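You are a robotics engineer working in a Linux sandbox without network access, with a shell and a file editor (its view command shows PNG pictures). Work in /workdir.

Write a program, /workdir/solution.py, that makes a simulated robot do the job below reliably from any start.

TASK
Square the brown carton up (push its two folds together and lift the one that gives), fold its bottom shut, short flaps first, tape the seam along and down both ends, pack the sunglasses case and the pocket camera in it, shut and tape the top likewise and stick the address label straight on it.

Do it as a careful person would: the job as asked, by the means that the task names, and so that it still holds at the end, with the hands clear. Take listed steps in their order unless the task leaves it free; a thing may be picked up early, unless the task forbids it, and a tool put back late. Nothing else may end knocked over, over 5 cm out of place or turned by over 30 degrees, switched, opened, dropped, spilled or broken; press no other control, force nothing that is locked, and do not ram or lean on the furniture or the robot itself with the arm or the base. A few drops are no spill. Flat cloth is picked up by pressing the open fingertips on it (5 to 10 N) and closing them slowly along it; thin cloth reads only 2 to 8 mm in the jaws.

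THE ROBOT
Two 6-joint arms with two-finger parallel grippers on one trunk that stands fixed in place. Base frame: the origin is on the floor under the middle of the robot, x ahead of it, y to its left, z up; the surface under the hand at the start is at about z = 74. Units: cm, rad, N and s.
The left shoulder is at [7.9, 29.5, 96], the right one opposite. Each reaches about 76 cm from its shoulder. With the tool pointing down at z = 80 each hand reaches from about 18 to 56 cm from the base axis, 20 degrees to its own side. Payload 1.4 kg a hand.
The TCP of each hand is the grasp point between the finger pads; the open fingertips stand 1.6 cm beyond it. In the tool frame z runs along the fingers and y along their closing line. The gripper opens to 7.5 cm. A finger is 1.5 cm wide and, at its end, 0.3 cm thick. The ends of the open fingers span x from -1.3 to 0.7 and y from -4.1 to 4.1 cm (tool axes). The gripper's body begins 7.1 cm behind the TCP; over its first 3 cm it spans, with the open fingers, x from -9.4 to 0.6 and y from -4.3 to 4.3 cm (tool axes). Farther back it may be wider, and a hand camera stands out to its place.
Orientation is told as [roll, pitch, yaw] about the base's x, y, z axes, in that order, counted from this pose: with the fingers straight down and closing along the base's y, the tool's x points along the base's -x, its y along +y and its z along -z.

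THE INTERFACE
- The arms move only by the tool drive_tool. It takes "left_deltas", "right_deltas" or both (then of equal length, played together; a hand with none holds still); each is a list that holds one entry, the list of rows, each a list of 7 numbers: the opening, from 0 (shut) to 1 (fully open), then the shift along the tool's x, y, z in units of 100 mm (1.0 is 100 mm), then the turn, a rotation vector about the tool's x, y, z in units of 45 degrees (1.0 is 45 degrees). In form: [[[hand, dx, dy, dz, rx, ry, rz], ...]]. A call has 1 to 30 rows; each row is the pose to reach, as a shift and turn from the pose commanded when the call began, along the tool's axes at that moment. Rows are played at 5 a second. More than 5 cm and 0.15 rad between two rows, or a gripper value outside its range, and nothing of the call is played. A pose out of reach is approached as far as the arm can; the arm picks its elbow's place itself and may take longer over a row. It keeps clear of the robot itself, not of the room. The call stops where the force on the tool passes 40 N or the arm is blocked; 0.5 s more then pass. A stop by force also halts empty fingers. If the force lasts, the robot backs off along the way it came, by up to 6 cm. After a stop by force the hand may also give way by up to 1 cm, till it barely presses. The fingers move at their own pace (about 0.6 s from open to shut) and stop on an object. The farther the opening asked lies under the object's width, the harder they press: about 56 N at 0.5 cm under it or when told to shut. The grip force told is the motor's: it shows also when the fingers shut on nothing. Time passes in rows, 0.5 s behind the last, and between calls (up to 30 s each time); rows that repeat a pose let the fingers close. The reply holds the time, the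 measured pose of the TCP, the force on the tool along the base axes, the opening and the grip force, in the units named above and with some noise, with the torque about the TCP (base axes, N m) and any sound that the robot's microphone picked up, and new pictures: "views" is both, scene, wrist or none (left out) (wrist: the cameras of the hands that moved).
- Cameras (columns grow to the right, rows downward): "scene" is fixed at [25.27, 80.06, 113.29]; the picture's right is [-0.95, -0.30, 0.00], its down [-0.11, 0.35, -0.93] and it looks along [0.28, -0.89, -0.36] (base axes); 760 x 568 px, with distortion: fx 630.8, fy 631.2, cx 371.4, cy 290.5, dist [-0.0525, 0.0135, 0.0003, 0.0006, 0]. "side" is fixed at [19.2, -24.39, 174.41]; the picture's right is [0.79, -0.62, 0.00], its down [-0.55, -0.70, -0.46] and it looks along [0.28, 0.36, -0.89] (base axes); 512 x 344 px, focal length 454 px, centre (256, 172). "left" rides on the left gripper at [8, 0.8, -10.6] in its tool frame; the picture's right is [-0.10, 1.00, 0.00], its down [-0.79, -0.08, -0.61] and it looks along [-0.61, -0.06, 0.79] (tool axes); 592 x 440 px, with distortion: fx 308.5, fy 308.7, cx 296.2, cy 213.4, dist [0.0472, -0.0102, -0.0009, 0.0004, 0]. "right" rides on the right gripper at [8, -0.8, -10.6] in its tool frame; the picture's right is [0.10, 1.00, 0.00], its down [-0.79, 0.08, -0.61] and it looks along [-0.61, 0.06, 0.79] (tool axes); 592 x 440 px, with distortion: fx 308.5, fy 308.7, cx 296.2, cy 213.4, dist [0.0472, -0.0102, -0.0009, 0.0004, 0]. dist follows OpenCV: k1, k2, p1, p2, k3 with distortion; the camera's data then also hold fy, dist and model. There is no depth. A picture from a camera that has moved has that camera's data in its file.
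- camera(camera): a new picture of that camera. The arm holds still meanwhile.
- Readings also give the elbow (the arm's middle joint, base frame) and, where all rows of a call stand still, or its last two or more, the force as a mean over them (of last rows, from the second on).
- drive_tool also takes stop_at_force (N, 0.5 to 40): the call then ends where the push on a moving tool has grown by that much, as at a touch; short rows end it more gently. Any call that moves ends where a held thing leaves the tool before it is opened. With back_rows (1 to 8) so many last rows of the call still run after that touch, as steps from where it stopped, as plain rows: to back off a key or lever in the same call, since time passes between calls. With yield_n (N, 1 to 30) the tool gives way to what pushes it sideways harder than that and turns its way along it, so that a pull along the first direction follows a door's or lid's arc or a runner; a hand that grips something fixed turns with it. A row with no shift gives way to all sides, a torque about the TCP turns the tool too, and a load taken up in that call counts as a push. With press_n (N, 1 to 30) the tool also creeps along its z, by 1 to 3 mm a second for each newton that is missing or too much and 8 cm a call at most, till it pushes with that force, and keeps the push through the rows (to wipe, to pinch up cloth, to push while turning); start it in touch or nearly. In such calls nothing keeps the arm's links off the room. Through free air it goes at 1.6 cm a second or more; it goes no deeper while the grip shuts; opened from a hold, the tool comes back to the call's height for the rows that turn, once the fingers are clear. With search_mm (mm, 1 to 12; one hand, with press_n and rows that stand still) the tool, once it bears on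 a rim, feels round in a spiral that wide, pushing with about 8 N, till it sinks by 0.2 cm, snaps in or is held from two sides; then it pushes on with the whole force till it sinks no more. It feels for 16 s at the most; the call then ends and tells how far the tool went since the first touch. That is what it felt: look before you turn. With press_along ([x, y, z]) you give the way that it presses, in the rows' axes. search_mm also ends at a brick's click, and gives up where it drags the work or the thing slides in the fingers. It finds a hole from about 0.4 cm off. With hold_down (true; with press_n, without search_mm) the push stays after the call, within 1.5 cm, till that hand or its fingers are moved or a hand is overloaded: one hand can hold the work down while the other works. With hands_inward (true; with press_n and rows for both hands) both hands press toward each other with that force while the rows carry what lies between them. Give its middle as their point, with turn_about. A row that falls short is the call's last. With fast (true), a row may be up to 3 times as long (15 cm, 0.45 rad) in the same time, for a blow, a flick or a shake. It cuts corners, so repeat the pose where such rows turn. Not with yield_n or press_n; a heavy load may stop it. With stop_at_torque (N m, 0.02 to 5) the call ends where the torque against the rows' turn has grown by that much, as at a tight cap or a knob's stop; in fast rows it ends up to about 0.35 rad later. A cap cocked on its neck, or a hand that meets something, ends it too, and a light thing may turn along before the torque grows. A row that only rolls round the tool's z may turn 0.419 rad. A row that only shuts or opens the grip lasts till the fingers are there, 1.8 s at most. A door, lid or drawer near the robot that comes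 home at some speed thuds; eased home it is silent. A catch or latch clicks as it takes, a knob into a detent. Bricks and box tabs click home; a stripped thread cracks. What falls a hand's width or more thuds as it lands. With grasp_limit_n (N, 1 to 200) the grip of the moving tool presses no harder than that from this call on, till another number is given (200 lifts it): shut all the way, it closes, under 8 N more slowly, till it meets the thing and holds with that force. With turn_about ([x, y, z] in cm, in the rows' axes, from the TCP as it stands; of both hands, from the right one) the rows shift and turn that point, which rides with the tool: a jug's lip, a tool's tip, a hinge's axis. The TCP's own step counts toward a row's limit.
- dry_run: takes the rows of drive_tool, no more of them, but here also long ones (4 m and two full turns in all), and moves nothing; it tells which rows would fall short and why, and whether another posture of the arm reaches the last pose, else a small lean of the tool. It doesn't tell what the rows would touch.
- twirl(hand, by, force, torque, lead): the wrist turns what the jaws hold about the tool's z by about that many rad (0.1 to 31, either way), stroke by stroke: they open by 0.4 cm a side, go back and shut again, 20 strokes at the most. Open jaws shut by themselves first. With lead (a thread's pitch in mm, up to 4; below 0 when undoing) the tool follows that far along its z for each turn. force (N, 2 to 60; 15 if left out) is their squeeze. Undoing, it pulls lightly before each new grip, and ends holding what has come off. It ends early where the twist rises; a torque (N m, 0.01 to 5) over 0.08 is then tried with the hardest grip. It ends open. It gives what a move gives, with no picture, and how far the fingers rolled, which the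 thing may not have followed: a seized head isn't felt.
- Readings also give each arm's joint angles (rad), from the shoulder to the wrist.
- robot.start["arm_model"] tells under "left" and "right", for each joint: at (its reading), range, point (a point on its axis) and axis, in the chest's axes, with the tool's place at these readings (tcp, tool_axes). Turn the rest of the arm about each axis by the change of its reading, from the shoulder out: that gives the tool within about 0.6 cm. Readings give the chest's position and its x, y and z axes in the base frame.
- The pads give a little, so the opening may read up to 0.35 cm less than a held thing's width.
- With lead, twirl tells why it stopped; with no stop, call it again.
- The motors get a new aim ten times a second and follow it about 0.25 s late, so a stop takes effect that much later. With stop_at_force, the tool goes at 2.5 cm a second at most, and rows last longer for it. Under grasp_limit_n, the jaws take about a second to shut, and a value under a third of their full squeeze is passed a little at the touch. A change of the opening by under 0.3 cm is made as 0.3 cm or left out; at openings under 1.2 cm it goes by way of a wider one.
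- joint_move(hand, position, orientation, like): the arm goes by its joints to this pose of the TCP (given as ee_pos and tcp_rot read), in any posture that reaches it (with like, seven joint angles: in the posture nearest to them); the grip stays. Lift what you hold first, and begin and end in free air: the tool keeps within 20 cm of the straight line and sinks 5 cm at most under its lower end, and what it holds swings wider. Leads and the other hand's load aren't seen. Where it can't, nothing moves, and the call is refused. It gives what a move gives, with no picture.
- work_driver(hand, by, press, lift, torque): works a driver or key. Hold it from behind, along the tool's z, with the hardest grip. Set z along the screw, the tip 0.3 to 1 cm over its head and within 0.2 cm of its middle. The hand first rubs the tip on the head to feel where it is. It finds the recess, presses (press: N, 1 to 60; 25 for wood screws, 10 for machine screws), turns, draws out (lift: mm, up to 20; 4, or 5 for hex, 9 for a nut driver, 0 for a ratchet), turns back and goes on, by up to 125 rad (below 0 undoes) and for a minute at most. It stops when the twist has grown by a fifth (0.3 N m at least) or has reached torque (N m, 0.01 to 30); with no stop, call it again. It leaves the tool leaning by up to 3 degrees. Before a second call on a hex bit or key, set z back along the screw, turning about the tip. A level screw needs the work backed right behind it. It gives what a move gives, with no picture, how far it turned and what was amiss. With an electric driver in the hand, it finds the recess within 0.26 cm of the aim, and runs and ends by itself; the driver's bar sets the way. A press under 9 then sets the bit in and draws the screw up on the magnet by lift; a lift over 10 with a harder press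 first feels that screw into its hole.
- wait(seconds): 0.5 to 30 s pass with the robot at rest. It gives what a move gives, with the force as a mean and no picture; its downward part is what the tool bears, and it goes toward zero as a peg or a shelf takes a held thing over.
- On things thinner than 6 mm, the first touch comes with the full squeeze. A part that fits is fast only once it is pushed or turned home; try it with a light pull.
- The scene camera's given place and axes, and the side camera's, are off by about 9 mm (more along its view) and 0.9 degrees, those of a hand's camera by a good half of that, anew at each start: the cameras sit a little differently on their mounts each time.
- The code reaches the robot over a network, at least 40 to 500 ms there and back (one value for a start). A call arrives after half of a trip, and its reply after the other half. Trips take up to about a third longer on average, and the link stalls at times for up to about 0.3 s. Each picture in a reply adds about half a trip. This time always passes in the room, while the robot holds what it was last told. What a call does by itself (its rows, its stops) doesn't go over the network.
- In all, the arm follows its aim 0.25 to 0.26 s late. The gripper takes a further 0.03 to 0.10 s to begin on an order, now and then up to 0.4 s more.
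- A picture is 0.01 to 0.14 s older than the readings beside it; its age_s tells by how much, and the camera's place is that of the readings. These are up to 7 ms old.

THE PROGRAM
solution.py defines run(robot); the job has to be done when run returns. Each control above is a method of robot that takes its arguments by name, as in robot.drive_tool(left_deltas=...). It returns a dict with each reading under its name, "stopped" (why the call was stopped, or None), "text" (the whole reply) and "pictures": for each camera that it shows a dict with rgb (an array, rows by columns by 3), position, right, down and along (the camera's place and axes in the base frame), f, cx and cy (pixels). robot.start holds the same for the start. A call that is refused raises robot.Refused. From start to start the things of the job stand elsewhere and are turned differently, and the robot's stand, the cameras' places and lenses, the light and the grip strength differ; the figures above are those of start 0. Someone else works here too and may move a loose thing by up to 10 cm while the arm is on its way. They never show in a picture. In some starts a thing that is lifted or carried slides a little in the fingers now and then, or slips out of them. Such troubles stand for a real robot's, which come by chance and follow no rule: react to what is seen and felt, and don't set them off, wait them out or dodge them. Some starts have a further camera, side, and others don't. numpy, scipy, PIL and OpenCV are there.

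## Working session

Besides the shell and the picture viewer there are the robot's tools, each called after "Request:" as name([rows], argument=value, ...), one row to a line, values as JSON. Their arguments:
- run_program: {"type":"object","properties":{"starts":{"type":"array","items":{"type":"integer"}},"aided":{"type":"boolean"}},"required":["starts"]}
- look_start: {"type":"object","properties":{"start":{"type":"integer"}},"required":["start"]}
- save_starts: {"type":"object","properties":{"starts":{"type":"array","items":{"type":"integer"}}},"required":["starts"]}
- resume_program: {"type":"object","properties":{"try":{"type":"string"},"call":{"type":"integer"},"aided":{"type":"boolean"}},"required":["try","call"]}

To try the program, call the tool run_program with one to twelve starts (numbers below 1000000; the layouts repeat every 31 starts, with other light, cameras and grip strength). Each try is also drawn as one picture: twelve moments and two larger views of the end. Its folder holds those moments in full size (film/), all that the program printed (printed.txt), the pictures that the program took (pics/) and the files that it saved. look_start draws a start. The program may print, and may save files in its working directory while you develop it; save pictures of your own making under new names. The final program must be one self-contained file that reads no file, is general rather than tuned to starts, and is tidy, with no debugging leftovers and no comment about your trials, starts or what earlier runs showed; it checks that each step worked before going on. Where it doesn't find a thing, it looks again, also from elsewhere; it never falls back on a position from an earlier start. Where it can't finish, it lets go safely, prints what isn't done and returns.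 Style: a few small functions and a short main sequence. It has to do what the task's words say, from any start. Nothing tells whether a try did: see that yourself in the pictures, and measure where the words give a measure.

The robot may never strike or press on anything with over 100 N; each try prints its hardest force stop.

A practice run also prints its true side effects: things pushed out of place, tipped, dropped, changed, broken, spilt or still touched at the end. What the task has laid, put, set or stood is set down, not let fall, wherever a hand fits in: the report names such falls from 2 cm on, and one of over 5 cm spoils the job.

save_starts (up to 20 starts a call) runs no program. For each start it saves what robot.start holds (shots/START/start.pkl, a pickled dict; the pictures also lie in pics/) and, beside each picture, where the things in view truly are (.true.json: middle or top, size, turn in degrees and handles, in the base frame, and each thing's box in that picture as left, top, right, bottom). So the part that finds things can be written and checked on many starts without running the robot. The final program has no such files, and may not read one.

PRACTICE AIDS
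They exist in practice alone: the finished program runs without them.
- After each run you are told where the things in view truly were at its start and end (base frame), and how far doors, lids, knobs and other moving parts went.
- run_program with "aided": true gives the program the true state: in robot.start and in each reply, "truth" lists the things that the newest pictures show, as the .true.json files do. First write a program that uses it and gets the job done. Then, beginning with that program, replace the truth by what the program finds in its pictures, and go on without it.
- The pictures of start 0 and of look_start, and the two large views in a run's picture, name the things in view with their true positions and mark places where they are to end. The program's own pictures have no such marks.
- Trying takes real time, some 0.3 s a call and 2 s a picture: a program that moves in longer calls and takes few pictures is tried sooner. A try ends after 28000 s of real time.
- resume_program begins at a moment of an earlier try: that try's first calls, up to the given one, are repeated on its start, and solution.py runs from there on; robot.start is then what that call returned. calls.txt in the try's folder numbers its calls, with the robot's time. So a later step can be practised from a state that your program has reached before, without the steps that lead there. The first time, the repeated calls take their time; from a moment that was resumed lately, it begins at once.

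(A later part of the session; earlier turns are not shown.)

```bash
cd /workdir; ls; ls dev; cat dev/lib0.py
```

```text
dev
pics
runs
shots
solution.py
start0
tmp
col.py
dry
e1.py
e2.py
e3.py
e4.py
e5.py
e6.py
e7.py
e8.py
kin.py
lib0.py
mk
mont.py
o
reach.py
t1.py
t2.py
t3.py
t4.py
viz.py
import pickle, time
import numpy as np
import cv2
from scipy.spatial.transform import Rotation as Rot

R0 = np.diag([-1.0, 1.0, -1.0])
X, Y, Z = np.eye(3)
KP = np.array([80, 80, 80, 10, 10, 10.0])
IDX = [0, 1, 3, 4, 5, 6]
HANDS = ('left', 'right')
RESUME = None
np.set_printoptions(precision=2, suppress=True, linewidth=200)

def unit(v):
    v = np.asarray(v, float); return v / np.linalg.norm(v)
def rodr(a, t):
    K = np.array([[0, -a[2], a[1]], [a[2], 0, -a[0]], [-a[1], a[0], 0]]); return np.eye(3) + np.sin(t) * K + (1 - np.cos(t)) * K @ K
def rot(axis, deg):
    return rodr(unit(axis), np.radians(deg))
def rvec(R):
    return Rot.from_matrix(R).as_rotvec()
def frame(z, x=None, y=None):
    z = unit(z)
    if x is not None:
        x = unit(np.asarray(x, float) - z * np.dot(x, z)); y = np.cross(z, x)
    else:
        y = unit(np.asarray(y, float) - z * np.dot(y, z)); x = np.cross(y, z)
    return np.column_stack([x, y, z])
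def rpy2R(r):
    return Rot.from_euler('xyz', r).as_matrix() @ R0
def R2rpy(R):
    return Rot.from_matrix(R @ R0).as_euler('xyz')
def tip(p, R, d=1.6):
    return np.array(p, float) - R[:, 2] * d, R

class Kin:
    def __init__(s, m, chest):
        s.at = np.array(m['at'])[IDX]; s.lo, s.hi = np.array(m['range'])[IDX].T
        s.pt = np.array(m['point'])[IDX] + chest; s.ax = np.array([unit(m['axis'][i]) for i in IDX])
        s.tcp = np.array(m['tcp']) + chest; s.R = Rot.from_matrix(np.array(m['tool_axes']).T).as_matrix()
    def fk(s, q):
        R = np.eye(3); t = np.zeros(3); pts = []; ax = []
        for j in range(6):
            pts.append(R @ s.pt[j] + t); ax.append(R @ s.ax[j])
            Q = rodr(s.ax[j], q[j] - s.at[j]); t = R @ (s.pt[j] - Q @ s.pt[j]) + t; R = R @ Q
        return R @ s.tcp + t, R @ s.R, np.array(pts), np.array(ax)
    def ik(s, p, R, q=None, it=60):
        q = s.at.copy() if q is None else np.array(q, float)
        for k in range(it):
            P, RR, pts, ax = s.fk(q)
            e = np.r_[p - P, 20 * rvec(R @ RR.T)]
            if np.linalg.norm(e) < 0.01: break
            J = np.vstack([np.cross(ax, P - pts).T, 20 * ax.T])
            dq = np.linalg.solve(J.T @ J + np.eye(6), J.T @ e)
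            q = np.clip(q + dq * min(1, 0.3 / np.abs(dq).max()), s.lo, s.hi)
        return q, np.linalg.norm(e), np.minimum(q - s.lo, s.hi - q).min()

class Rig:
    def __init__(s, robot):
        s.robot = robot; s.last = robot.start; s.n = 0
        s.cmd = {h: s.pose(h) for h in HANDS}
        s.grip = {h: min(1, s.last[h + '_gripper_width'] / 7.5) for h in HANDS}
        m = robot.start.get('arm_model') or ARM
        s.kin = {h: Kin(m[h], np.array([0, 0, 96.])) for h in HANDS}
        s.log = []
        if RESUME and robot.start['clock'] > 0:
            s.n = RESUME['n']; s.grip = RESUME['grip']
            s.cmd = {h: (np.array(c[0]), np.array(c[1])) for h, c in RESUME['cmd'].items()}
    def q(s, h):
        return np.array(s.last[h + '_joint angles'])[IDX]
    def pose(s, h):
        return np.array(s.last[h + '_ee_pos'], float), rpy2R(s.last[h + '_tcp_rot'])
    def tip(s, h):
        p, R = s.pose(h); return p + 1.6 * R[:, 2]
    def force(s, h):
        return np.array(s.last.get(h + '_mean force', s.last[h + '_contact_force']), float)
    def aim(s, h, pr, F, at=None):
        """command for resting at pose pr while pushing with F at the point `at` (default: the tip)"""
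        p, R = pr[:2]; k = s.kin[h]
        q, e, m = k.ik(p, R, s.q(h))
        if e > 0.1: print('AIM unreachable', h, p, e)
        P, RR, pts, ax = k.fk(q)
        at = P + 1.6 * RR[:, 2] if at is None else at
        P2, R2 = k.fk(q + np.cross(ax, at - pts) @ np.array(F, float) / 100 / KP)[:2]
        return (P2, R2) + tuple(pr[2:])
    def call(s, name, **kw):
        r = getattr(s.robot, name)(**kw); s.n += 1
        if 'left_ee_pos' in r: s.last = r
        s.log.append((name, {k: v for k, v in r.items() if k != 'pictures'}, dict(s.cmd)))
        if r.get('stopped') or 'out of reach' in r['text']:
            for h in HANDS:
                if h + '_deltas' in kw: s.cmd[h] = s.pose(h)
        with open('replies.pkl', 'ab') as f: pickle.dump((s.n, {k: v for k, v in r.items() if k != 'pictures'}), f)
        with open('state.txt', 'a') as f: f.write(repr({'n': s.n, 'grip': {h: float(v) for h, v in s.grip.items()}, 'cmd': {h: (c[0].tolist(), c[1].tolist()) for h, c in s.cmd.items()}}) + '\n')
        return r
    def play(s, paths, **kw):
        n = max(len(v) for v in paths.values())
        paths = {h: v + [v[-1]] * (n - len(v)) for h, v in paths.items()}
        views = kw.pop('views', None)
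        for i in range(0, n, 30):
            a = {}
            for h, v in paths.items():
                p0, Rr = s.cmd[h]
                a[h + '_deltas'] = [[[float(g), *map(float, Rr.T @ (p - p0) / 10), *map(float, rvec(Rr.T @ R) / (np.pi / 4))] for p, R, g in v[i:i + 30]]]
            if views and i + 30 >= n: a['views'] = views
            for h, v in paths.items():
                p, R, g = v[i:i + 30][-1]
                s.cmd[h] = (p, R); s.grip[h] = g
            r = s.call('drive_tool', **a, **kw)
            if r['stopped'] or 'out of reach' in r['text']:
                print('STOPPED', r['stopped'], [l for l in r['text'].split('\n') if 'out of reach' in l])
                for h in paths: s.cmd[h] = s.pose(h)
                break
        return r
    def move(s, left=None, right=None, step=3.5, turn=0.14, hold=0, **kw):
        """each: list of (p,R,g) waypoints (None = keep)"""
        W = {h: ([w] if isinstance(w, tuple) else w) for h, w in (('left', left), ('right', right)) if w is not None}
        m = max(len(w) for w in W.values())
        cur = {h: (*s.cmd[h], s.grip[h]) for h in W}; paths = {h: [] for h in W}
        for k in range(m):
            nxt = {}
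            for h, w in W.items():
                t = tuple(w[min(k, len(w) - 1)]) + (None,) * 3
                nxt[h] = (cur[h][0] if t[0] is None else np.array(t[0], float), cur[h][1] if t[1] is None else t[1], cur[h][2] if t[2] is None else t[2])
            n = max(int(np.ceil(max(np.linalg.norm(nxt[h][0] - cur[h][0]) / step, np.linalg.norm(rvec(cur[h][1].T @ nxt[h][1])) / turn, 1) - 1e-6)) for h in W)
            for h in W:
                rv = rvec(cur[h][1].T @ nxt[h][1])
                for i in range(1, n + 1):
                    f = i / n
                    paths[h].append((cur[h][0] + f * (nxt[h][0] - cur[h][0]), cur[h][1] @ Rot.from_rotvec(rv * f).as_matrix(), nxt[h][2]))
            cur = nxt
        for h in W: paths[h] += [paths[h][-1]] * hold
        return s.play(paths, **kw)
    def show(s, tag=''):
        out = f"[{s.n}] t={s.last['clock']:.0f} {tag}"
        for h in HANDS:
            p, R = s.pose(h); c, Rc = s.cmd[h]
            out += f" | {h[0].upper()}{s.tip(h).round(1)} F{s.force(h).round(1)}" + (f" w{s.last[h + '_gripper_width']}" if s.last[h + '_gripper_width'] > 0.01 else '')
        print(' '.join(out.split()).replace('[ ', '['), short(s))
    def cam(s, c):
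        return s.call('camera', camera=c)['pictures'][c]
    def truth(s, r=None):
        return {t['name']: t for t in ((r or s.last).get('truth') or [])}
    def save(s):
        pickle.dump(s.log, open('log.pkl', 'wb'))

def look_pose(h, cam_pos, target, up=(0, 0, 1)):
    sg = 1 if h == 'left' else -1
    c = np.array([8, 0.8 * sg, -10.6]); al = unit([-0.40, -0.04 * sg, 0.92])
    A = frame(al, x=[1, 0, 0]); B = frame(np.array(target, float) - np.array(cam_pos, float), x=up)
    R = B @ A.T
    return np.array(cam_pos, float) - R @ c, R

def short(g, r=None):
    T = g.truth(r); o = []
    c = T.get('brown carton')
    if c: o.append(f"C{c['centre']} yaw{c['yaw']} tilt{c['tilt']}")
    for n, t in sorted(T.items()):
        if 'now' in t and abs(t['now']) > 0.5 and n.split()[2:] not in (['back', 'wall'], ['right', 'wall']): o.append(''.join(w[0] for w in n.split()[2:]) + f"={t['now']:.0f}")
    for n in T:
        if 'tape' in n and 'gun' not in n: o.append(str(T[n]))
    return ' '.join(o)
ARM = {'left': {'at': [0.25255, 0.18919, 0.0, 1.6626, 1.29085, 1.57481, 0.2515], 'range': [[-2.58309, 3.01942], [-1.53589, 2.05949], [0.0, 0.0], [0.03491, 3.05433], [-1.53589, 1.53589], [0.03491, 3.10669], [-2.05949, 2.05949]], 'point': [[6.0, 30.0, -4.09], [7.94, 29.5, 0.0], [7.94, 29.5, 0.0], [12.74, 28.26, 25.93], [37.15, 21.96, 24.9], [40.96, 20.97, 17.5], [37.14, 21.98, 13.97]], 'axis': [[0.0, 0.0, -1.0], [0.2499, 0.9683, 0.0], [0.0, 0.0, 0.0], [0.2499, 0.9683, 0.0], [0.2499, 0.9683, 0.0], [0.9683, -0.2499, -0.001], [-0.0001, -0.0041, 1.0]], 'slides': [False, False, False, False, False, False, False], 'tcp': [32.74, 22.03, 0.87], 'tool_axes': [[-1.0, 0.0012, -0.0001], [0.0012, 1.0, 0.0041], [0.0001, 0.0041, -1.0]]}, 'right': {'at': [-0.44052, 0.09425, 0.0, 1.77605, 1.26309,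 1.58266, -0.43895], 'range': [[-2.58309, 3.01942], [-1.53589, 2.05949], [0.0, 0.0], [0.03491, 3.05433], [-1.53589, 1.53589], [0.03491, 3.10669], [-2.05949, 2.05949]], 'point': [[6.0, -30.0, -4.09], [7.81, -30.85, 0.0], [7.81, -30.85, 0.0], [10.06, -31.91, 26.28], [32.83, -42.65, 24.79], [36.46, -44.36, 17.42], [32.9, -42.72, 13.86]], 'axis': [[0.0, 0.0, 1.0], [0.4264, 0.9046, 0.0], [0.0, 0.0, 0.0], [0.4264, 0.9046, 0.0], [0.4264, 0.9046, 0.0], [-0.9045, 0.4264, -0.0081], [0.0022, -0.0142, -0.9999]], 'slides': [False, False, False, False, False, False, False], 'tcp': [28.52, -42.9, 0.75], 'tool_axes': [[-1.0, 0.0015, -0.0023], [0.0015, 0.9999, -0.0142], [0.0022, -0.0142, -0.9999]]}}
import builtins
def print(*a, **k):
    with open('out.txt', 'a') as f: builtins.print(*a, **k, file=f)
def cframe(g):
    c = g.truth()['brown carton']; Q = rot(Z, c['yaw'] + 90); o = np.array([*c['centre'][:2], 74])
    return Q, (lambda x, y, z: o + Q @ np.array([x, y, z], float))
def theta(g): return g.truth()['brown carton left wall']['now']
def gun_tool(alpha, ug=-7.0, deep=0.8):
    """tool pose in the gun frame (origin: roller centre)"""
    R = rot(Y, -alpha) @ R0
    return np.array([ug - 14.2, 3.4, 0.0]) + deep * R[:, 2], R
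def gun_frame(t, beta):
    t = unit(t); b = np.radians(beta)
    u = -np.cos(b) * t - np.sin(b) * Z; v = -np.sin(b) * t + np.cos(b) * Z
    return np.column_stack([u, v, np.cross(u, v)])
def gun_pose(grip, roller, G):
    return np.array(roller, float) + G @ grip[0], G @ grip[1]
def reach(g, h, pr, tag=''):
    q, e, m = g.kin[h].ik(pr[0], pr[1], g.q(h), it=100)
    if e > 0.05: print('UNREACHABLE', tag, h, pr[0], round(e, 2), q)
    return e <= 0.05
def gun_aim(g, grip, roller, G, F=(0, 0, 0)):
    k = g.kin['left']; p, R = gun_pose(grip, roller, G)
    q, e, m = k.ik(p, R, g.q('left'))
    if e > 0.1: print('gun unreachable', np.array(roller), e)
    P, RR, pts, ax = k.fk(q)
    tau = np.cross(ax, np.array(roller) - pts) @ np.array(F, float) + np.cross(ax, np.array(roller) + G @ [-13, 5, 0] - pts) @ [0, 0, 4.9]
    return k.fk(q + tau / 100 / KP)[:2]
def gunshow(g, grip, tag):
    p, R = g.pose('left'); G = R @ grip[1].T; T = g.truth().get('blue tape gun')
    e = T and (np.array(T['centre']) - (p + G @ ([-14.2, 5.1, 0] - grip[0]))).round(1)
    print(f"[{g.n}] {tag} roller{(p - G @ grip[0]).round(1)} beta{np.degrees(np.arctan2(-G[2,0], G[2,1])):.0f} F{g.force('left').round(1)} err{e}", brief(g), [l for l in g.last['text'].split('\n') if 'sound' in l.lower() or 'hear' in l.lower()] or '')
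def box_now(g):
    """standing carton: centre xy, frame (y along the seam, to the left), rim height"""
    T = g.truth(); w = [np.array(T[k]['centre']) for k in ('brown carton left wall', 'brown carton right wall') if k in T]
    if len(w) < 2: w += [np.array(T[k]['centre']) for k in ('brown carton', 'brown carton back wall')]; c = (w[-1] + w[-2]) / 2
    else: c = (w[0] + w[1]) / 2
    Q = rot(Z, (T['brown carton']['yaw']) % 180 - 90)
    return c, Q
def flaps(g):
    T = g.truth(); o = ''
    try: c, Q = box_now(g); o = f"c{c.round(1)} "
    except Exception: pass
    return o
def show2(g, tag):
    out = f"[{g.n}] {tag}"
    for h in HANDS: out += f" | {h[0].upper()}{g.tip(h).round(1)} F{g.force(h).round(0)}"
    print(' '.join(out.split()).replace('[ ', '['), flaps(g) + ' '.join(short(g).split()[3:]))
def near_wall(g):
    T = g.truth(); k = min((k for k in ('brown carton', 'brown carton back wall') if k in T), key=lambda k: T[k]['centre'][0])
    return np.array([*T[k]['centre'][:2], 0.]), rot(Z, T['brown carton']['yaw'] % 180 - 90)
def side_pose(Q, s, lam, out=4):
    return Q @ rot(Y, -out) @ rot(X, -s * lam) @ rot(Z, -s * 90) @ R0
SG = {'left': 1, 'right': -1}; OTHER = {'left': 'right', 'right': 'left'}
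def short_flap(g, h, H, goal=None, views=None):
    s = SG[h]; o = OTHER[h]; n0, Qn = near_wall(g)
    def hold(n0, Q, dz=0): return tip(n0 + Q @ [0, -3 * s, H + 4.3 + dz], side_pose(Q, -s, 35))
    def fold(a, r, F, x, off=0.6, lam=42):
        t = np.radians(a)
        d = np.array([0, -s * np.sin(t), np.cos(t)]); n = np.array([0, s * np.cos(t), np.sin(t)])
        p = n0 + Qn @ (np.array([x, s * 10.0, H]) + r * d + off * n)
        return g.aim(h, tip(p, side_pose(Qn, s, lam, 10)), Qn @ (-F * n)) + (0,)
    g.move(**{h: [tip(n0 + Qn @ [3, s * 16, H + 9], side_pose(Qn, s, 45, 10)) + (0,)], o: [(*tip(n0 + Qn @ [2, -s * 15, H + 9.5], side_pose(Qn, -s, 35)), 0.6), (*hold(n0, Qn, 5), 0.6)]})
    g.move(**{o: hold(n0, Qn)}, hold=1, step=2); g.move(**{o: (None, None, 0)}, hold=4, grasp_limit_n=20); show2(g, 'pinch')
    if goal is not None:
        n0, Qn = np.array([*goal, 0.]), np.eye(3)
        g.move(**{o: hold(n0, Qn), h: tip(n0 + Qn @ [3, s * 16, H + 9], side_pose(Qn, s, 45, 10))}, step=1.5)
    g.move(**{o: g.aim(o, hold(n0, Qn), -8 * Z), h: fold(0, 6, 0, 4, 3.5, 48)}, hold=1, step=1.5); show2(g, 'hold')
    n0, Qn = near_wall(g)
    for a, x, r in ((0, 4, 6), (20, 4, 6), (40, 4.5, 6), (60, 5.5, 5.5), (80, 7, 5), (100, 7, 4.8), (115, 7, 4.8), (130, 7, 4.8), (140, 7, 4.8)):
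        g.move(**{h: fold(a, r, 2.5 + a / 50, x, 0.6, 48 - a / 10)}, hold=1, step=1, views=views if a in (140,) else None); show2(g, f'a{a}')
    g.move(**{h: fold(140, 4.8, 9, 7, 0.6, 34)}, hold=4, step=0.8); show2(g, 'press')
    g.move(**{h: [fold(100, 4.8, 0, 7, 0.6, 34), fold(45, 4.8, 0, 7, 2, 34), fold(10, 9, 0, 7, 2, 34)]}, hold=2, step=1.5); show2(g, 'free')
    g.move(**{o: (*hold(n0, Qn), 0.6)}, hold=2); g.move(**{o: hold(n0, Qn, 5)})
def ends(g):
    T = g.truth(); w = sorted((np.array([*T[k]['centre'][:2], 0.]) for k in ('brown carton left wall', 'brown carton right wall')), key=lambda p: -p[1])
    return (w[0] + w[1]) / 2, rot(Z, np.degrees(np.arctan2(*(w[0] - w[1])[1::-1])) - 90)
def both_short(g, H, dx=(0, 0), views=None):
    c, Q = ends(g)
    def fold(a, r, F, off=0.6, lam=42):
        o = {}
        for h, s in SG.items():
            t = np.radians(a)
            d = np.array([0, -s * np.sin(t), np.cos(t)]); n = np.array([0, s * np.cos(t), np.sin(t)])
            p = c + Q @ (np.array([dx[s < 0], s * 10.0, H]) + r * d + off * n)
            o[h] = g.aim(h, tip(p, side_pose(Q, s, lam, 0)), Q @ (-F * n)) + (0.6,)
        return o
    seq = lambda L: {h: [w[h] for w in L] for h in HANDS}
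    g.move(**fold(0, 5.5, 0, 4.5, 48), hold=1); show2(g, 'ready')
    for a, r in ((0, 5.5), (20, 5.5), (40, 5.5), (60, 5.2), (80, 5), (100, 4.8), (115, 4.8), (130, 4.8), (140, 4.8)):
        g.move(**fold(a, r, 2.5 + a / 50, 0.6, 48 - a / 10), step=1, views=views if a in (140,) else None); show2(g, f'a{a}')
    g.move(**fold(140, 4.8, 9, 0.6, 34), hold=4, step=0.8); show2(g, 'press')
    g.move(**seq([fold(100, 4.8, 0, 0.6, 34), fold(45, 4.8, 0, 2, 34), fold(10, 9, 0, 2, 34)]), hold=2, step=1.5); show2(g, 'free')
def prebend(g, h, H, top=62, gam=28, views=None):
    s = -SG[h]; o = OTHER[h]
    T = g.truth(); w = max((np.array([*T[k]['centre'][:2], 0.]) for k in ('brown carton left wall', 'brown carton right wall')), key=lambda p: s * p[1])
    c, Q = ends(g)
    def P(a, r, lean=None):
        return tip(w + H * Z + Q @ rot(X, s * a) @ [-1.5, 0, r], Q @ rot(X, s * (a if lean is None else lean)) @ rot(Y, -gam) @ R0)
    g.move(**{o: tip(c + Q @ [0, s * 20, H + 10], side_pose(Q, s, 45, 10)), h: [tip(c + Q @ [-2, -s * 12, H + 11], P(0, 11, 30)[1]) + (0.6,)]})
    g.move(**{h: P(0, 10, 25)})
    g.move(**{h: P(0, 4.5, 15)}, step=2, hold=1); show2(g, 'over')
    g.move(**{h: P(12, 4.5, 15) + (0,)}, hold=3, grasp_limit_n=20)
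    g.move(**{h: [P(a, 4.5) for a in (30, 45, top)]}, hold=1, views=views); show2(g, 'bent')
    g.move(**{h: P(35, 4.5)}); g.move(**{h: (None, None, 0.4)}, hold=2); g.move(**{h: P(33, 11)}); show2(g, 'free')
def both_long(g, H, views=None):
    c, Q = ends(g); bias = {h: np.zeros(3) for h in HANDS}; want = {}
    def fold(a, r, F, off=0.6):
        o = {}
        for h, s in SG.items():
            t = np.radians(a)
            d = np.array([-s * np.sin(t), 0, np.cos(t)]); n = np.array([s * np.cos(t), 0, np.sin(t)])
            want[h] = p = c + Q @ (np.array([s * 7.0, s * np.interp(a, (40, 75), (0, 2.5)), H]) + r * d + off * n)
            P, R = g.aim(h, tip(p, side_pose(Q, s, 48 if s > 0 else 40, 8 if s > 0 else 30)), Q @ (-F * n))
            o[h] = (P + bias[h], R, 0)
        return o
    seq = lambda L: {h: [w[h] for w in L] for h in HANDS}
    g.move(**fold(0, 10, 0, 3.5)); g.move(**fold(0, 5.7, 0, 3.5), hold=1); show2(g, 'ready')
    for a in (5, 20, 35, 50, 65, 80, 90):
        g.move(**fold(a, 5.7, min(8, 3 + a / 8)), step=1, views=views if a in (90,) else None); show2(g, f'a{a}')
        for h in HANDS: bias[h] += 0.7 * (want[h] - g.tip(h)) * [1, 1, 0.5]
    print(bias)
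    g.move(**fold(92, 5.7, 12), hold=4, step=0.8); show2(g, 'press')
    bias = {h: np.zeros(3) for h in HANDS}
    g.move(**seq([fold(70, 5.7, 2), fold(50, 6, 0, 1), fold(40, 8, 0, 3)]), hold=2, step=1.5); show2(g, 'free')
def drag(g, H, goal, yaw=0):
    c, Q = ends(g)
    P = lambda c, Q, dz=0: tip(c + Q @ [7, 2, H + 4.5 + dz], side_pose(Q, 1, 35, 3))
    g.move(left=P(c, Q, 5.5) + (0.7,), right=tip(c + Q @ [-5, -18, H + 9], side_pose(Q, -1, 40, 20))); g.move(left=P(c, Q), hold=1, step=2); g.move(left=(None, None, 0), hold=3, grasp_limit_n=20)
    c, Q = np.array([*goal, 0.]), rot(Z, yaw)
    g.move(left=P(c, Q, 0.2), step=2, hold=1); g.move(left=(None, None, 0.5), hold=2); g.move(left=P(c, Q, 5)); show2(g, 'dragged')
class Gun:
    def __init__(s, g, grip): s.g = g; s.grip = grip; s.bias = np.zeros(3)
    def roller(s):
        p, R = s.g.pose('left'); return p - R @ s.grip[1].T @ s.grip[0]
    def go(s, p, G, F=(0, 0, 0), tag='', gain=0.8, step=1.2, **kw):
        F = np.array(F, float)
        s.g.move(left=gun_aim(s.g, s.grip, p + s.bias, G, F), step=step, hold=1, **kw)
        e = p - s.roller()
        if F.any(): n = unit(F); e -= n * (e @ n)
        s.bias += gain * e
        if tag: gunshow(s.g, s.grip, tag)
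def press_flaps(g, c, Q, y, H, F=18, lam=45, views=None):
    R = side_pose(Q, -1, lam, 5)
    P = lambda dz: tip(c + Q @ [0, y, H + dz], R)
    g.move(right=P(7) + (0.75,), hold=1); b = P(7)[0] - g.pose('right')[0]
    for dz, f in ((2.5, 8), (0.7, 13), (0.2, F)):
        p, Rr = g.aim('right', P(dz), -f * Z); g.move(right=(p + b, Rr), step=1.2, hold=1); b += 0.7 * (P(dz)[0] - g.pose('right')[0]) * [1, 1, 0]; show2(g, 'flaps')
def brief(g):
    T = g.truth(); c, Q = ends(g)
    return f"c{c[:2].round(1)} yaw{np.degrees(np.arctan2(Q[1, 0], Q[0, 0])):.0f} " + ' '.join(x for x in short(g).split() if x[:3] in ('bbf', 'fbf', 'btf', 'ftf'))
```

```bash
cd /workdir; cat dev/col.py; cat dev/mk; cat dev/dry; cat dev/e6.py
```

```text
import numpy as np, json, glob, pickle
exec(open('/workdir/dev/lib0.py').read().split('class Rig')[0])
SG = {'left': 1, 'right': -1}
LO = np.array([-2.583, -1.536, 0.035, -1.536, 0.035, -2.059]); HI = np.array([3.019, 2.059, 3.054, 1.536, 3.107, 2.059])
def ik(h, p, R):
    s = SG[h]; W = p + R @ [-4.4, 0, -16.6] - [6, 30 * s, 96]
    az = np.arctan2(W[1], W[0]); M = rodr(Z, -az) @ R @ R0
    pit = np.arctan2(M[0, 2], M[2, 2]); b = -np.arcsin(np.clip(M[1, 2], -1, 1)); c = np.arctan2(M[1, 0], M[1, 1])
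    r = np.hypot(W[0], W[1]) - 2 + 7.4 * np.sin(pit); z = W[2] + 7.4 * np.cos(pit)
    cb = (r * r + z * z - 26.4 ** 2 - 25.23 ** 2) / (2 * 26.4 * 25.23); e = np.arccos(np.clip(cb, -1, 1))
    q2 = np.arctan2(r, z) - np.arctan2(25.23 * np.sin(e), 26.4 + 25.23 * np.cos(e)); q3 = e + 0.2402
    q = np.array([-s * az, q2, q3, pit + np.pi - q2 - q3, s * b + np.pi / 2, s * c])
    m = min(np.minimum(q - LO, HI - q).min(), (51.63 - np.hypot(r, z)) / 10)
    return q, m
def seg(a, b, r, n):
    return np.c_[np.linspace(a, b, n), np.full(n, r)]
def hand(s, w):
    o = [seg([-4.45, 0, -10], [-4.45, 0, -19], 3.0, 4), seg([1, 0.8 * s, -10], [8, 0.8 * s, -11], 0.8, 5), [[8.4, 0.8 * s, -11.2, 1.8]]]
    for y in (-1, 1):
        yy = y * max(3.0, 1.3 + w / 2)
        o += [seg([-8, yy, -7], [-0.8, yy, -7], 1.7, 4), seg([-0.35, y * (w / 2 + 0.15), 1.1], [-0.5, y * (w / 2 + 0.7), -5], 0.7, 6), seg([-0.9, y * (w / 2 + 0.2), 0.8], [-8.4, y * (w / 2 + 0.7), -5.4], 0.7, 8)]
    return np.vstack(o + [seg([-8, 0, -7], [-0.8, 0, -7], 1.7, 4)])
def put(S, p, R): return np.c_[S[:, :3] @ R.T + p, S[:, 3]]
_H = {}
def arm(h, p, R, w=0.0):
    s = SG[h]; q, m = ik(h, p, R); A = rodr(Z, -s * q[0]); o = np.array([6, 30 * s, 96.])
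    d = lambda a: A @ [np.sin(a), 0, np.cos(a)]
    sh = o + 2 * A[:, 0]; el = sh + 26.4 * d(q[1]); j4 = el + 25.23 * d(q[1] + q[2] - 0.2402); pit = q[1] + q[2] + q[3]; W = j4 + 7.4 * d(pit)
    k = j4 - 22 * d(q[1] + q[2])
    if (s, w) not in _H: _H[s, w] = hand(s, w)
    return np.vstack([put(_H[s, w], p, R), seg(sh, el, 3.8, 7), seg(k, j4, 3.3, 8), seg(W + 4 * d(pit - np.pi / 2), W + 8 * d(pit - np.pi / 2), 3.2, 2), [[*(j4 + 4 * d(pit - np.pi / 2) + 2 * d(pit)), 3.0]]]), m
GUN = np.vstack([seg([0, 0, -1.5], [0, 0, 1.5], 1.3, 3), seg([-1, 1.8, -1.7], [-1, 1.8, 1.7], 1.1, 3), seg([-2, 0.5, -2.2], [-6, 2, -2.2], 1.0, 3), seg([-18.5, 3.4, 0], [-28.3, 3.4, 0], 1.8, 6), [[-10.1, 6.1, 0, 2.9]]] +
                [[[-10.1 + 3.7 * np.cos(a), 6.1 + 3.7 * np.sin(a), w, 1.7]] for a in np.arange(0, 6.28, 0.6) for w in (-1.3, 1.3)])
def gap(A, B):
    return (np.linalg.norm(A[:, None, :3] - B[None, :, :3], axis=2) - A[:, None, 3] - B[None, :, 3]).min()
def box_gap(A, c, Q, half):
    d = np.abs((A[:, :3] - c) @ Q) - half
    return (np.linalg.norm(np.maximum(d, 0), axis=1) + np.minimum(d.max(1), 0) - A[:, 3]).min()
def gun_frame(t, beta):
    t = unit(t); b = np.radians(beta); u = -np.cos(b) * t - np.sin(b) * Z; v = -np.sin(b) * t + np.cos(b) * Z
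    return np.column_stack([u, v, np.cross(u, v)])
def gun_tool(alpha, ug=-7.0, deep=0.8):
    R = rot(Y, -alpha) @ R0
    return np.array([ug - 14.2, 3.4, 0.0]) + deep * R[:, 2], R @ rot(Z, 180)
def layout(n):
    T = {}
    for f in glob.glob(f'/workdir/shots/{n}/pics/*.true.json'):
        for t in json.load(open(f))['things']: T[t['name']] = t
    return T
#!/usr/bin/env python3
# mk exp.py [run_prefix call]
import sys,glob
s=open('/workdir/dev/lib0.py').read()
if len(sys.argv)>2:
    d=sorted(glob.glob(f'/workdir/runs/{sys.argv[2]}*'))[-1]
    st=[l for l in open(d+'/state.txt') if eval(l)['n']==int(sys.argv[3])][0]
    s=s.replace('RESUME = None','RESUME = '+st.strip())
open('/workdir/solution.py','w').write(s+open('/workdir/dev/'+sys.argv[1]).read())
#!/usr/bin/env python3
# offline reach check of solution.py: dry [run_prefix call | sN]
import sys,os,glob,pickle,builtins,json
import numpy as np
os.makedirs('/workdir/tmp/dry',exist_ok=True); os.chdir('/workdir/tmp/dry')
M={}; exec(open('/workdir/solution.py').read(),M); M['print']=lambda *a,**k: None
globals().update({k:M[k] for k in ('Kin','ARM','rpy2R','R2rpy','Rot','HANDS','IDX')})
start=None
if sys.argv[1][0]=='s':
    start=pickle.load(open(f'/workdir/shots/{sys.argv[1][1:]}/start.pkl','rb')); T={}
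    for f in glob.glob(f'/workdir/shots/{sys.argv[1][1:]}/pics/*.true.json'):
        d=json.load(open(f))
        for t in (d if isinstance(d,list) else d.get('things',d)): T[t['name']]=t
    start['truth']=list(T.values())
else:
    f=open(sorted(glob.glob(f'/workdir/runs/{sys.argv[1]}*'))[-1]+'/replies.pkl','rb')
    while start is None:
        n,r=pickle.load(f)
        if n==int(sys.argv[2]): start=r
if not any(t['name']=='blue tape gun' for t in start['truth']): start['truth'].append({'name':'blue tape gun','centre':[45.5,31.2,78.1],'yaw':-70})
class Mock:
    def __init__(s):
        s.start=start; s.r=dict(start); s.n=0
        s.K={h:Kin(ARM[h],np.array([0,0,96.])) for h in HANDS}
        s.q={h:np.array(start[h+'_joint angles'])[IDX] for h in HANDS}
        s.c={h:(np.array(start[h+'_ee_pos']),rpy2R(start[h+'_tcp_rot'])) for h in HANDS}
        if M.get('RESUME'): s.c={h:(np.array(c[0]),np.array(c[1])) for h,c in M['RESUME']['cmd'].items()}; s.n=M['RESUME']['n']
    def drive_tool(s,**kw):
        s.n+=1
        for h in HANDS:
            if h+'_deltas' not in kw: continue
            p0,R0=s.c[h]; worst=(0,); mm=9
            for row in kw[h+'_deltas'][0]:
                p=p0+R0@np.array(row[1:4])*10; R=R0@Rot.from_rotvec(np.array(row[4:])*np.pi/4).as_matrix()
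                s.q[h],e,m=s.K[h].ik(p,R,s.q[h]); mm=min(m,mm)
                if e>worst[0]: worst=(round(e,2),p.round(1),s.q[h].round(2))
            s.c[h]=(p,R)
            if worst[0]>0.1: print('call',s.n,h,'UNREACHABLE',*worst)
            s.r[h+'_ee_pos']=list(p); s.r[h+'_tcp_rot']=list(R2rpy(R)); s.r[h+'_joint angles']=list(np.insert(s.q[h],2,0))
        s.r.update(stopped=None,text='',pictures={}); return dict(s.r)
    def wait(s,**kw): s.n+=1; return dict(s.r,stopped=None,text='')
    def camera(s,camera): s.n+=1; return dict(s.r,stopped=None,text='',pictures={camera:None})
m=Mock(); M['run'](m); print('dry done',m.n)
def run(robot):
    g = Rig(robot)
    yl, yr = 10, -24; h = 0.5
    Q, W = cframe(g)
    RL = Q @ rot(X, -20) @ R0; RR = Q @ rot(X, 30) @ R0
    g.move(left=(*tip(W(0, yl + 1.0, 4), RL), 0), right=(*tip(W(0, yr - 1.5, 4), RR), 0), hold=2)
    g.move(left=tip(W(0, yl + 1.0, -0.3), RL), right=tip(W(0, yr - 1.5, -0.3), RR), hold=2, step=1); g.show()
    z0 = g.tip('right')[2]; zc = z0 + h - 74 + 0.2
    for i in range(3):
        g.move(left=tip(W(0, yl + 1.0, 0.0), RL), right=tip(W(0, yr - 0.8, zc), RR), hold=2, step=1)
        zc += 0.7 * (z0 + h - g.tip('right')[2])
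    g.move(left=tip(W(0, yl - 0.6, 0.0), RL), right=tip(W(0, yr + 0.6, zc), RR), hold=2, step=0.3); g.show(f'h{h} z0={z0}')
    pl, pr = g.tip('left'), g.tip('right')
    for F, dz in ((7, 0), (8, 2.5), (13, 2.5), (15, 2.5)):
        d = unit(pr + dz * Z - pl)
        g.move(left=g.aim('left', tip(pl, RL), F * d - 2 * Z), right=g.aim('right', tip(pr + dz * Z, RR), -F * d), hold=2, step=0.4); g.show(f'F{F}')
    for a, F, s in ((18, 13, 0), (26, 11, 0), (35, 8, 0), (50, 6, 3), (70, 4, 7), (85, 3, 11)):
        t = np.radians(a); o = Q @ [0, -s, 0]; p = pr + o + Q @ [0, 13.3 - 13.3 * np.cos(t), 13.3 * np.sin(t) - 0.5]
        d = unit(p - pl - o)
        g.move(left=g.aim('left', tip(pl + o, RL), F * d * [1, 1, 0] - 2 * Z), right=g.aim('right', tip(p, RR), -F * d), hold=1, step=0.6); g.show(f'a{a}')
    pl = pl + o
    RL = Q @ rot(X, -50) @ R0
    g.move(left=g.aim('left', tip(pl, RL), -2 * Y - 2 * Z), hold=1); g.show('lean')
    for a in (100, 112, 125, 135):
        Q, W = cframe(g)
        t = np.radians(a); p = W(0, -10 - 12.5 * np.cos(t) - 0.3 * np.sin(t), 0.35 + 12.5 * np.sin(t) - 0.3 * np.cos(t))
        n = Q @ [0, np.sin(t), np.cos(t)]
        g.move(left=g.aim('left', tip(pl, RL), -3 * Y - 2 * Z), right=g.aim('right', tip(p, RR), 4 * n), hold=2, step=1); g.show(f'a{a}')
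    for a in (120, 105, 90, 75, 60):
        t = np.radians(a); p = W(0, -10 - 12.5 * np.cos(t) - 0.6 * np.sin(t), 0.35 + 12.5 * np.sin(t) - 0.6 * np.cos(t))
        g.move(right=tip(p, RR), hold=2, step=1.5); g.show(f'a{a}')
    g.call('wait', seconds=5); g.show()
```

```bash
cd /workdir; cat dev/e7.py; cat dev/e8.py
```

```text
def run(robot):
    g = Rig(robot)
    drag(g, 91.2, (40, 2))
    both_long(g, 91.2)
    T = g.truth(); print(T.keys())
    gc = np.array([45.5, 31.2, 78.1]); G = rot(Z, 4)
    def grip(G, u, flip, alpha, up=0, deep=0.8):
        R = G @ rot(Y, -alpha) @ R0 @ rot(Z, 180 * flip)
        return gc + G @ [u, -1.7, 0] + deep * R[:, 2] + up * Z, R
    g.move(left=[(np.array([40, 22, 104.]), rot(Y, -35) @ R0), grip(G, -7, 0, 20, 10) + (0.7,)], right=tip([32, -20, 100], side_pose(np.eye(3), -1, 40, 30)))
    g.move(left=grip(G, -7, 0, 20), step=2, hold=1); g.move(left=(None, None, 0), hold=4, grasp_limit_n=200); show2(g, 'gun')
    g.move(left=[g.aim('left', grip(rot(Z, y), -7, 0, 20, 0.5), 4 * Z, gc) for y in (4, -15, -35, -55, -70)], step=2)
    G = rot(Z, -70)
    g.move(left=grip(G, -7, 0, 20), hold=1); g.move(left=(None, None, 0.7), hold=2); g.move(left=grip(G, -7, 0, 20, 10), views='scene')
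    t = g.truth()['blue tape gun']; print(t)
    gc = np.array(t['centre']); G = rot(Z, t['yaw'])
    p, R = grip(G, -7, 1, 25, 10)
    g.move(left=[(p, rot(Y, -15) @ rot(Z, y) @ R0) for y in (-30, 30, 80)] + [(p, R)])
    g.move(left=grip(G, -7, 1, 25), step=2, hold=1); g.move(left=(None, None, 0), hold=4, views='both'); show2(g, 'gun'); print(g.q('left'), g.last['left_gripper_width'])
    g.cam('side')
def run(robot):
    g = Rig(robot)
    p, R = gun_tool(25); grip = (p, R @ rot(Z, 180)); gun = Gun(g, grip)
    c, Q = ends(g); t = Q[:, 1]; x = Q[:, 0]; H = 91.55 - 0.5
    for b in (38, 46, 54, 62):
        gun.go(c + 11.3 * t + (H - 5) * Z, gun_frame(t, b), -4 * t, f'b{b}')
    G = gun_frame(t, 45); gun.bias *= 0
    gun.go(c + 14 * t + (H - 4) * Z, G, tag='off'); g.cam('side')
    gun.go(c + 14 * t + (H + 5) * Z, G, tag='off', step=2)
    g.move(right=[tip(c + Q @ [0, -9, 99], g.pose('right')[1]), tip(c + Q @ [-4, -26, 99], side_pose(Q, -1, 35, 30))])
    c, Q = ends(g); t = Q[:, 1]; x = Q[:, 0]; H = 91.55 - 0.2
    gun.go(c - 8 * t + 2.6 * x + (H + 4) * Z, G, step=3); gun.go(c - 8 * t + 2.6 * x + (H + 2.5) * Z, G)
    for off in (2.6, 2.0, 1.5, 1.0):
        gun.go(c - 8 * t + off * x + (H + 1.15) * Z, G, -5 * Z, f'off{off}'); gun.go(c - 6.5 * t + off * x + (H + 1.15) * Z, G, -5 * Z, 'roll')
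        gun.go(c - 8 * t + (off - 0.5) * x + (H + 2.5) * Z, G)
        if 'rip' in g.log[-2][1]['text'] + g.log[-3][1]['text']: break
    g.cam('side')
    G = gun_frame(t, 75)
    gun.go(c - 2 * t + (H + 3) * Z, G, tag='b75'); gun.go(c - 2 * t + (H + 1.15) * Z, G, -5 * Z, 'touch')
    gun.go(c - 3.5 * t + (H + 1.15) * Z, G, -5 * Z, 'back'); gun.go(c - 5 * t + (H + 1.15) * Z, G, -5 * Z, 'back')
    gun.go(c - 5 * t + (H + 4) * Z, G, tag='up'); gun.go(c + 15 * t + (H + 8) * Z, gun_frame(t, 45), tag='away', step=3); g.cam('side')
```

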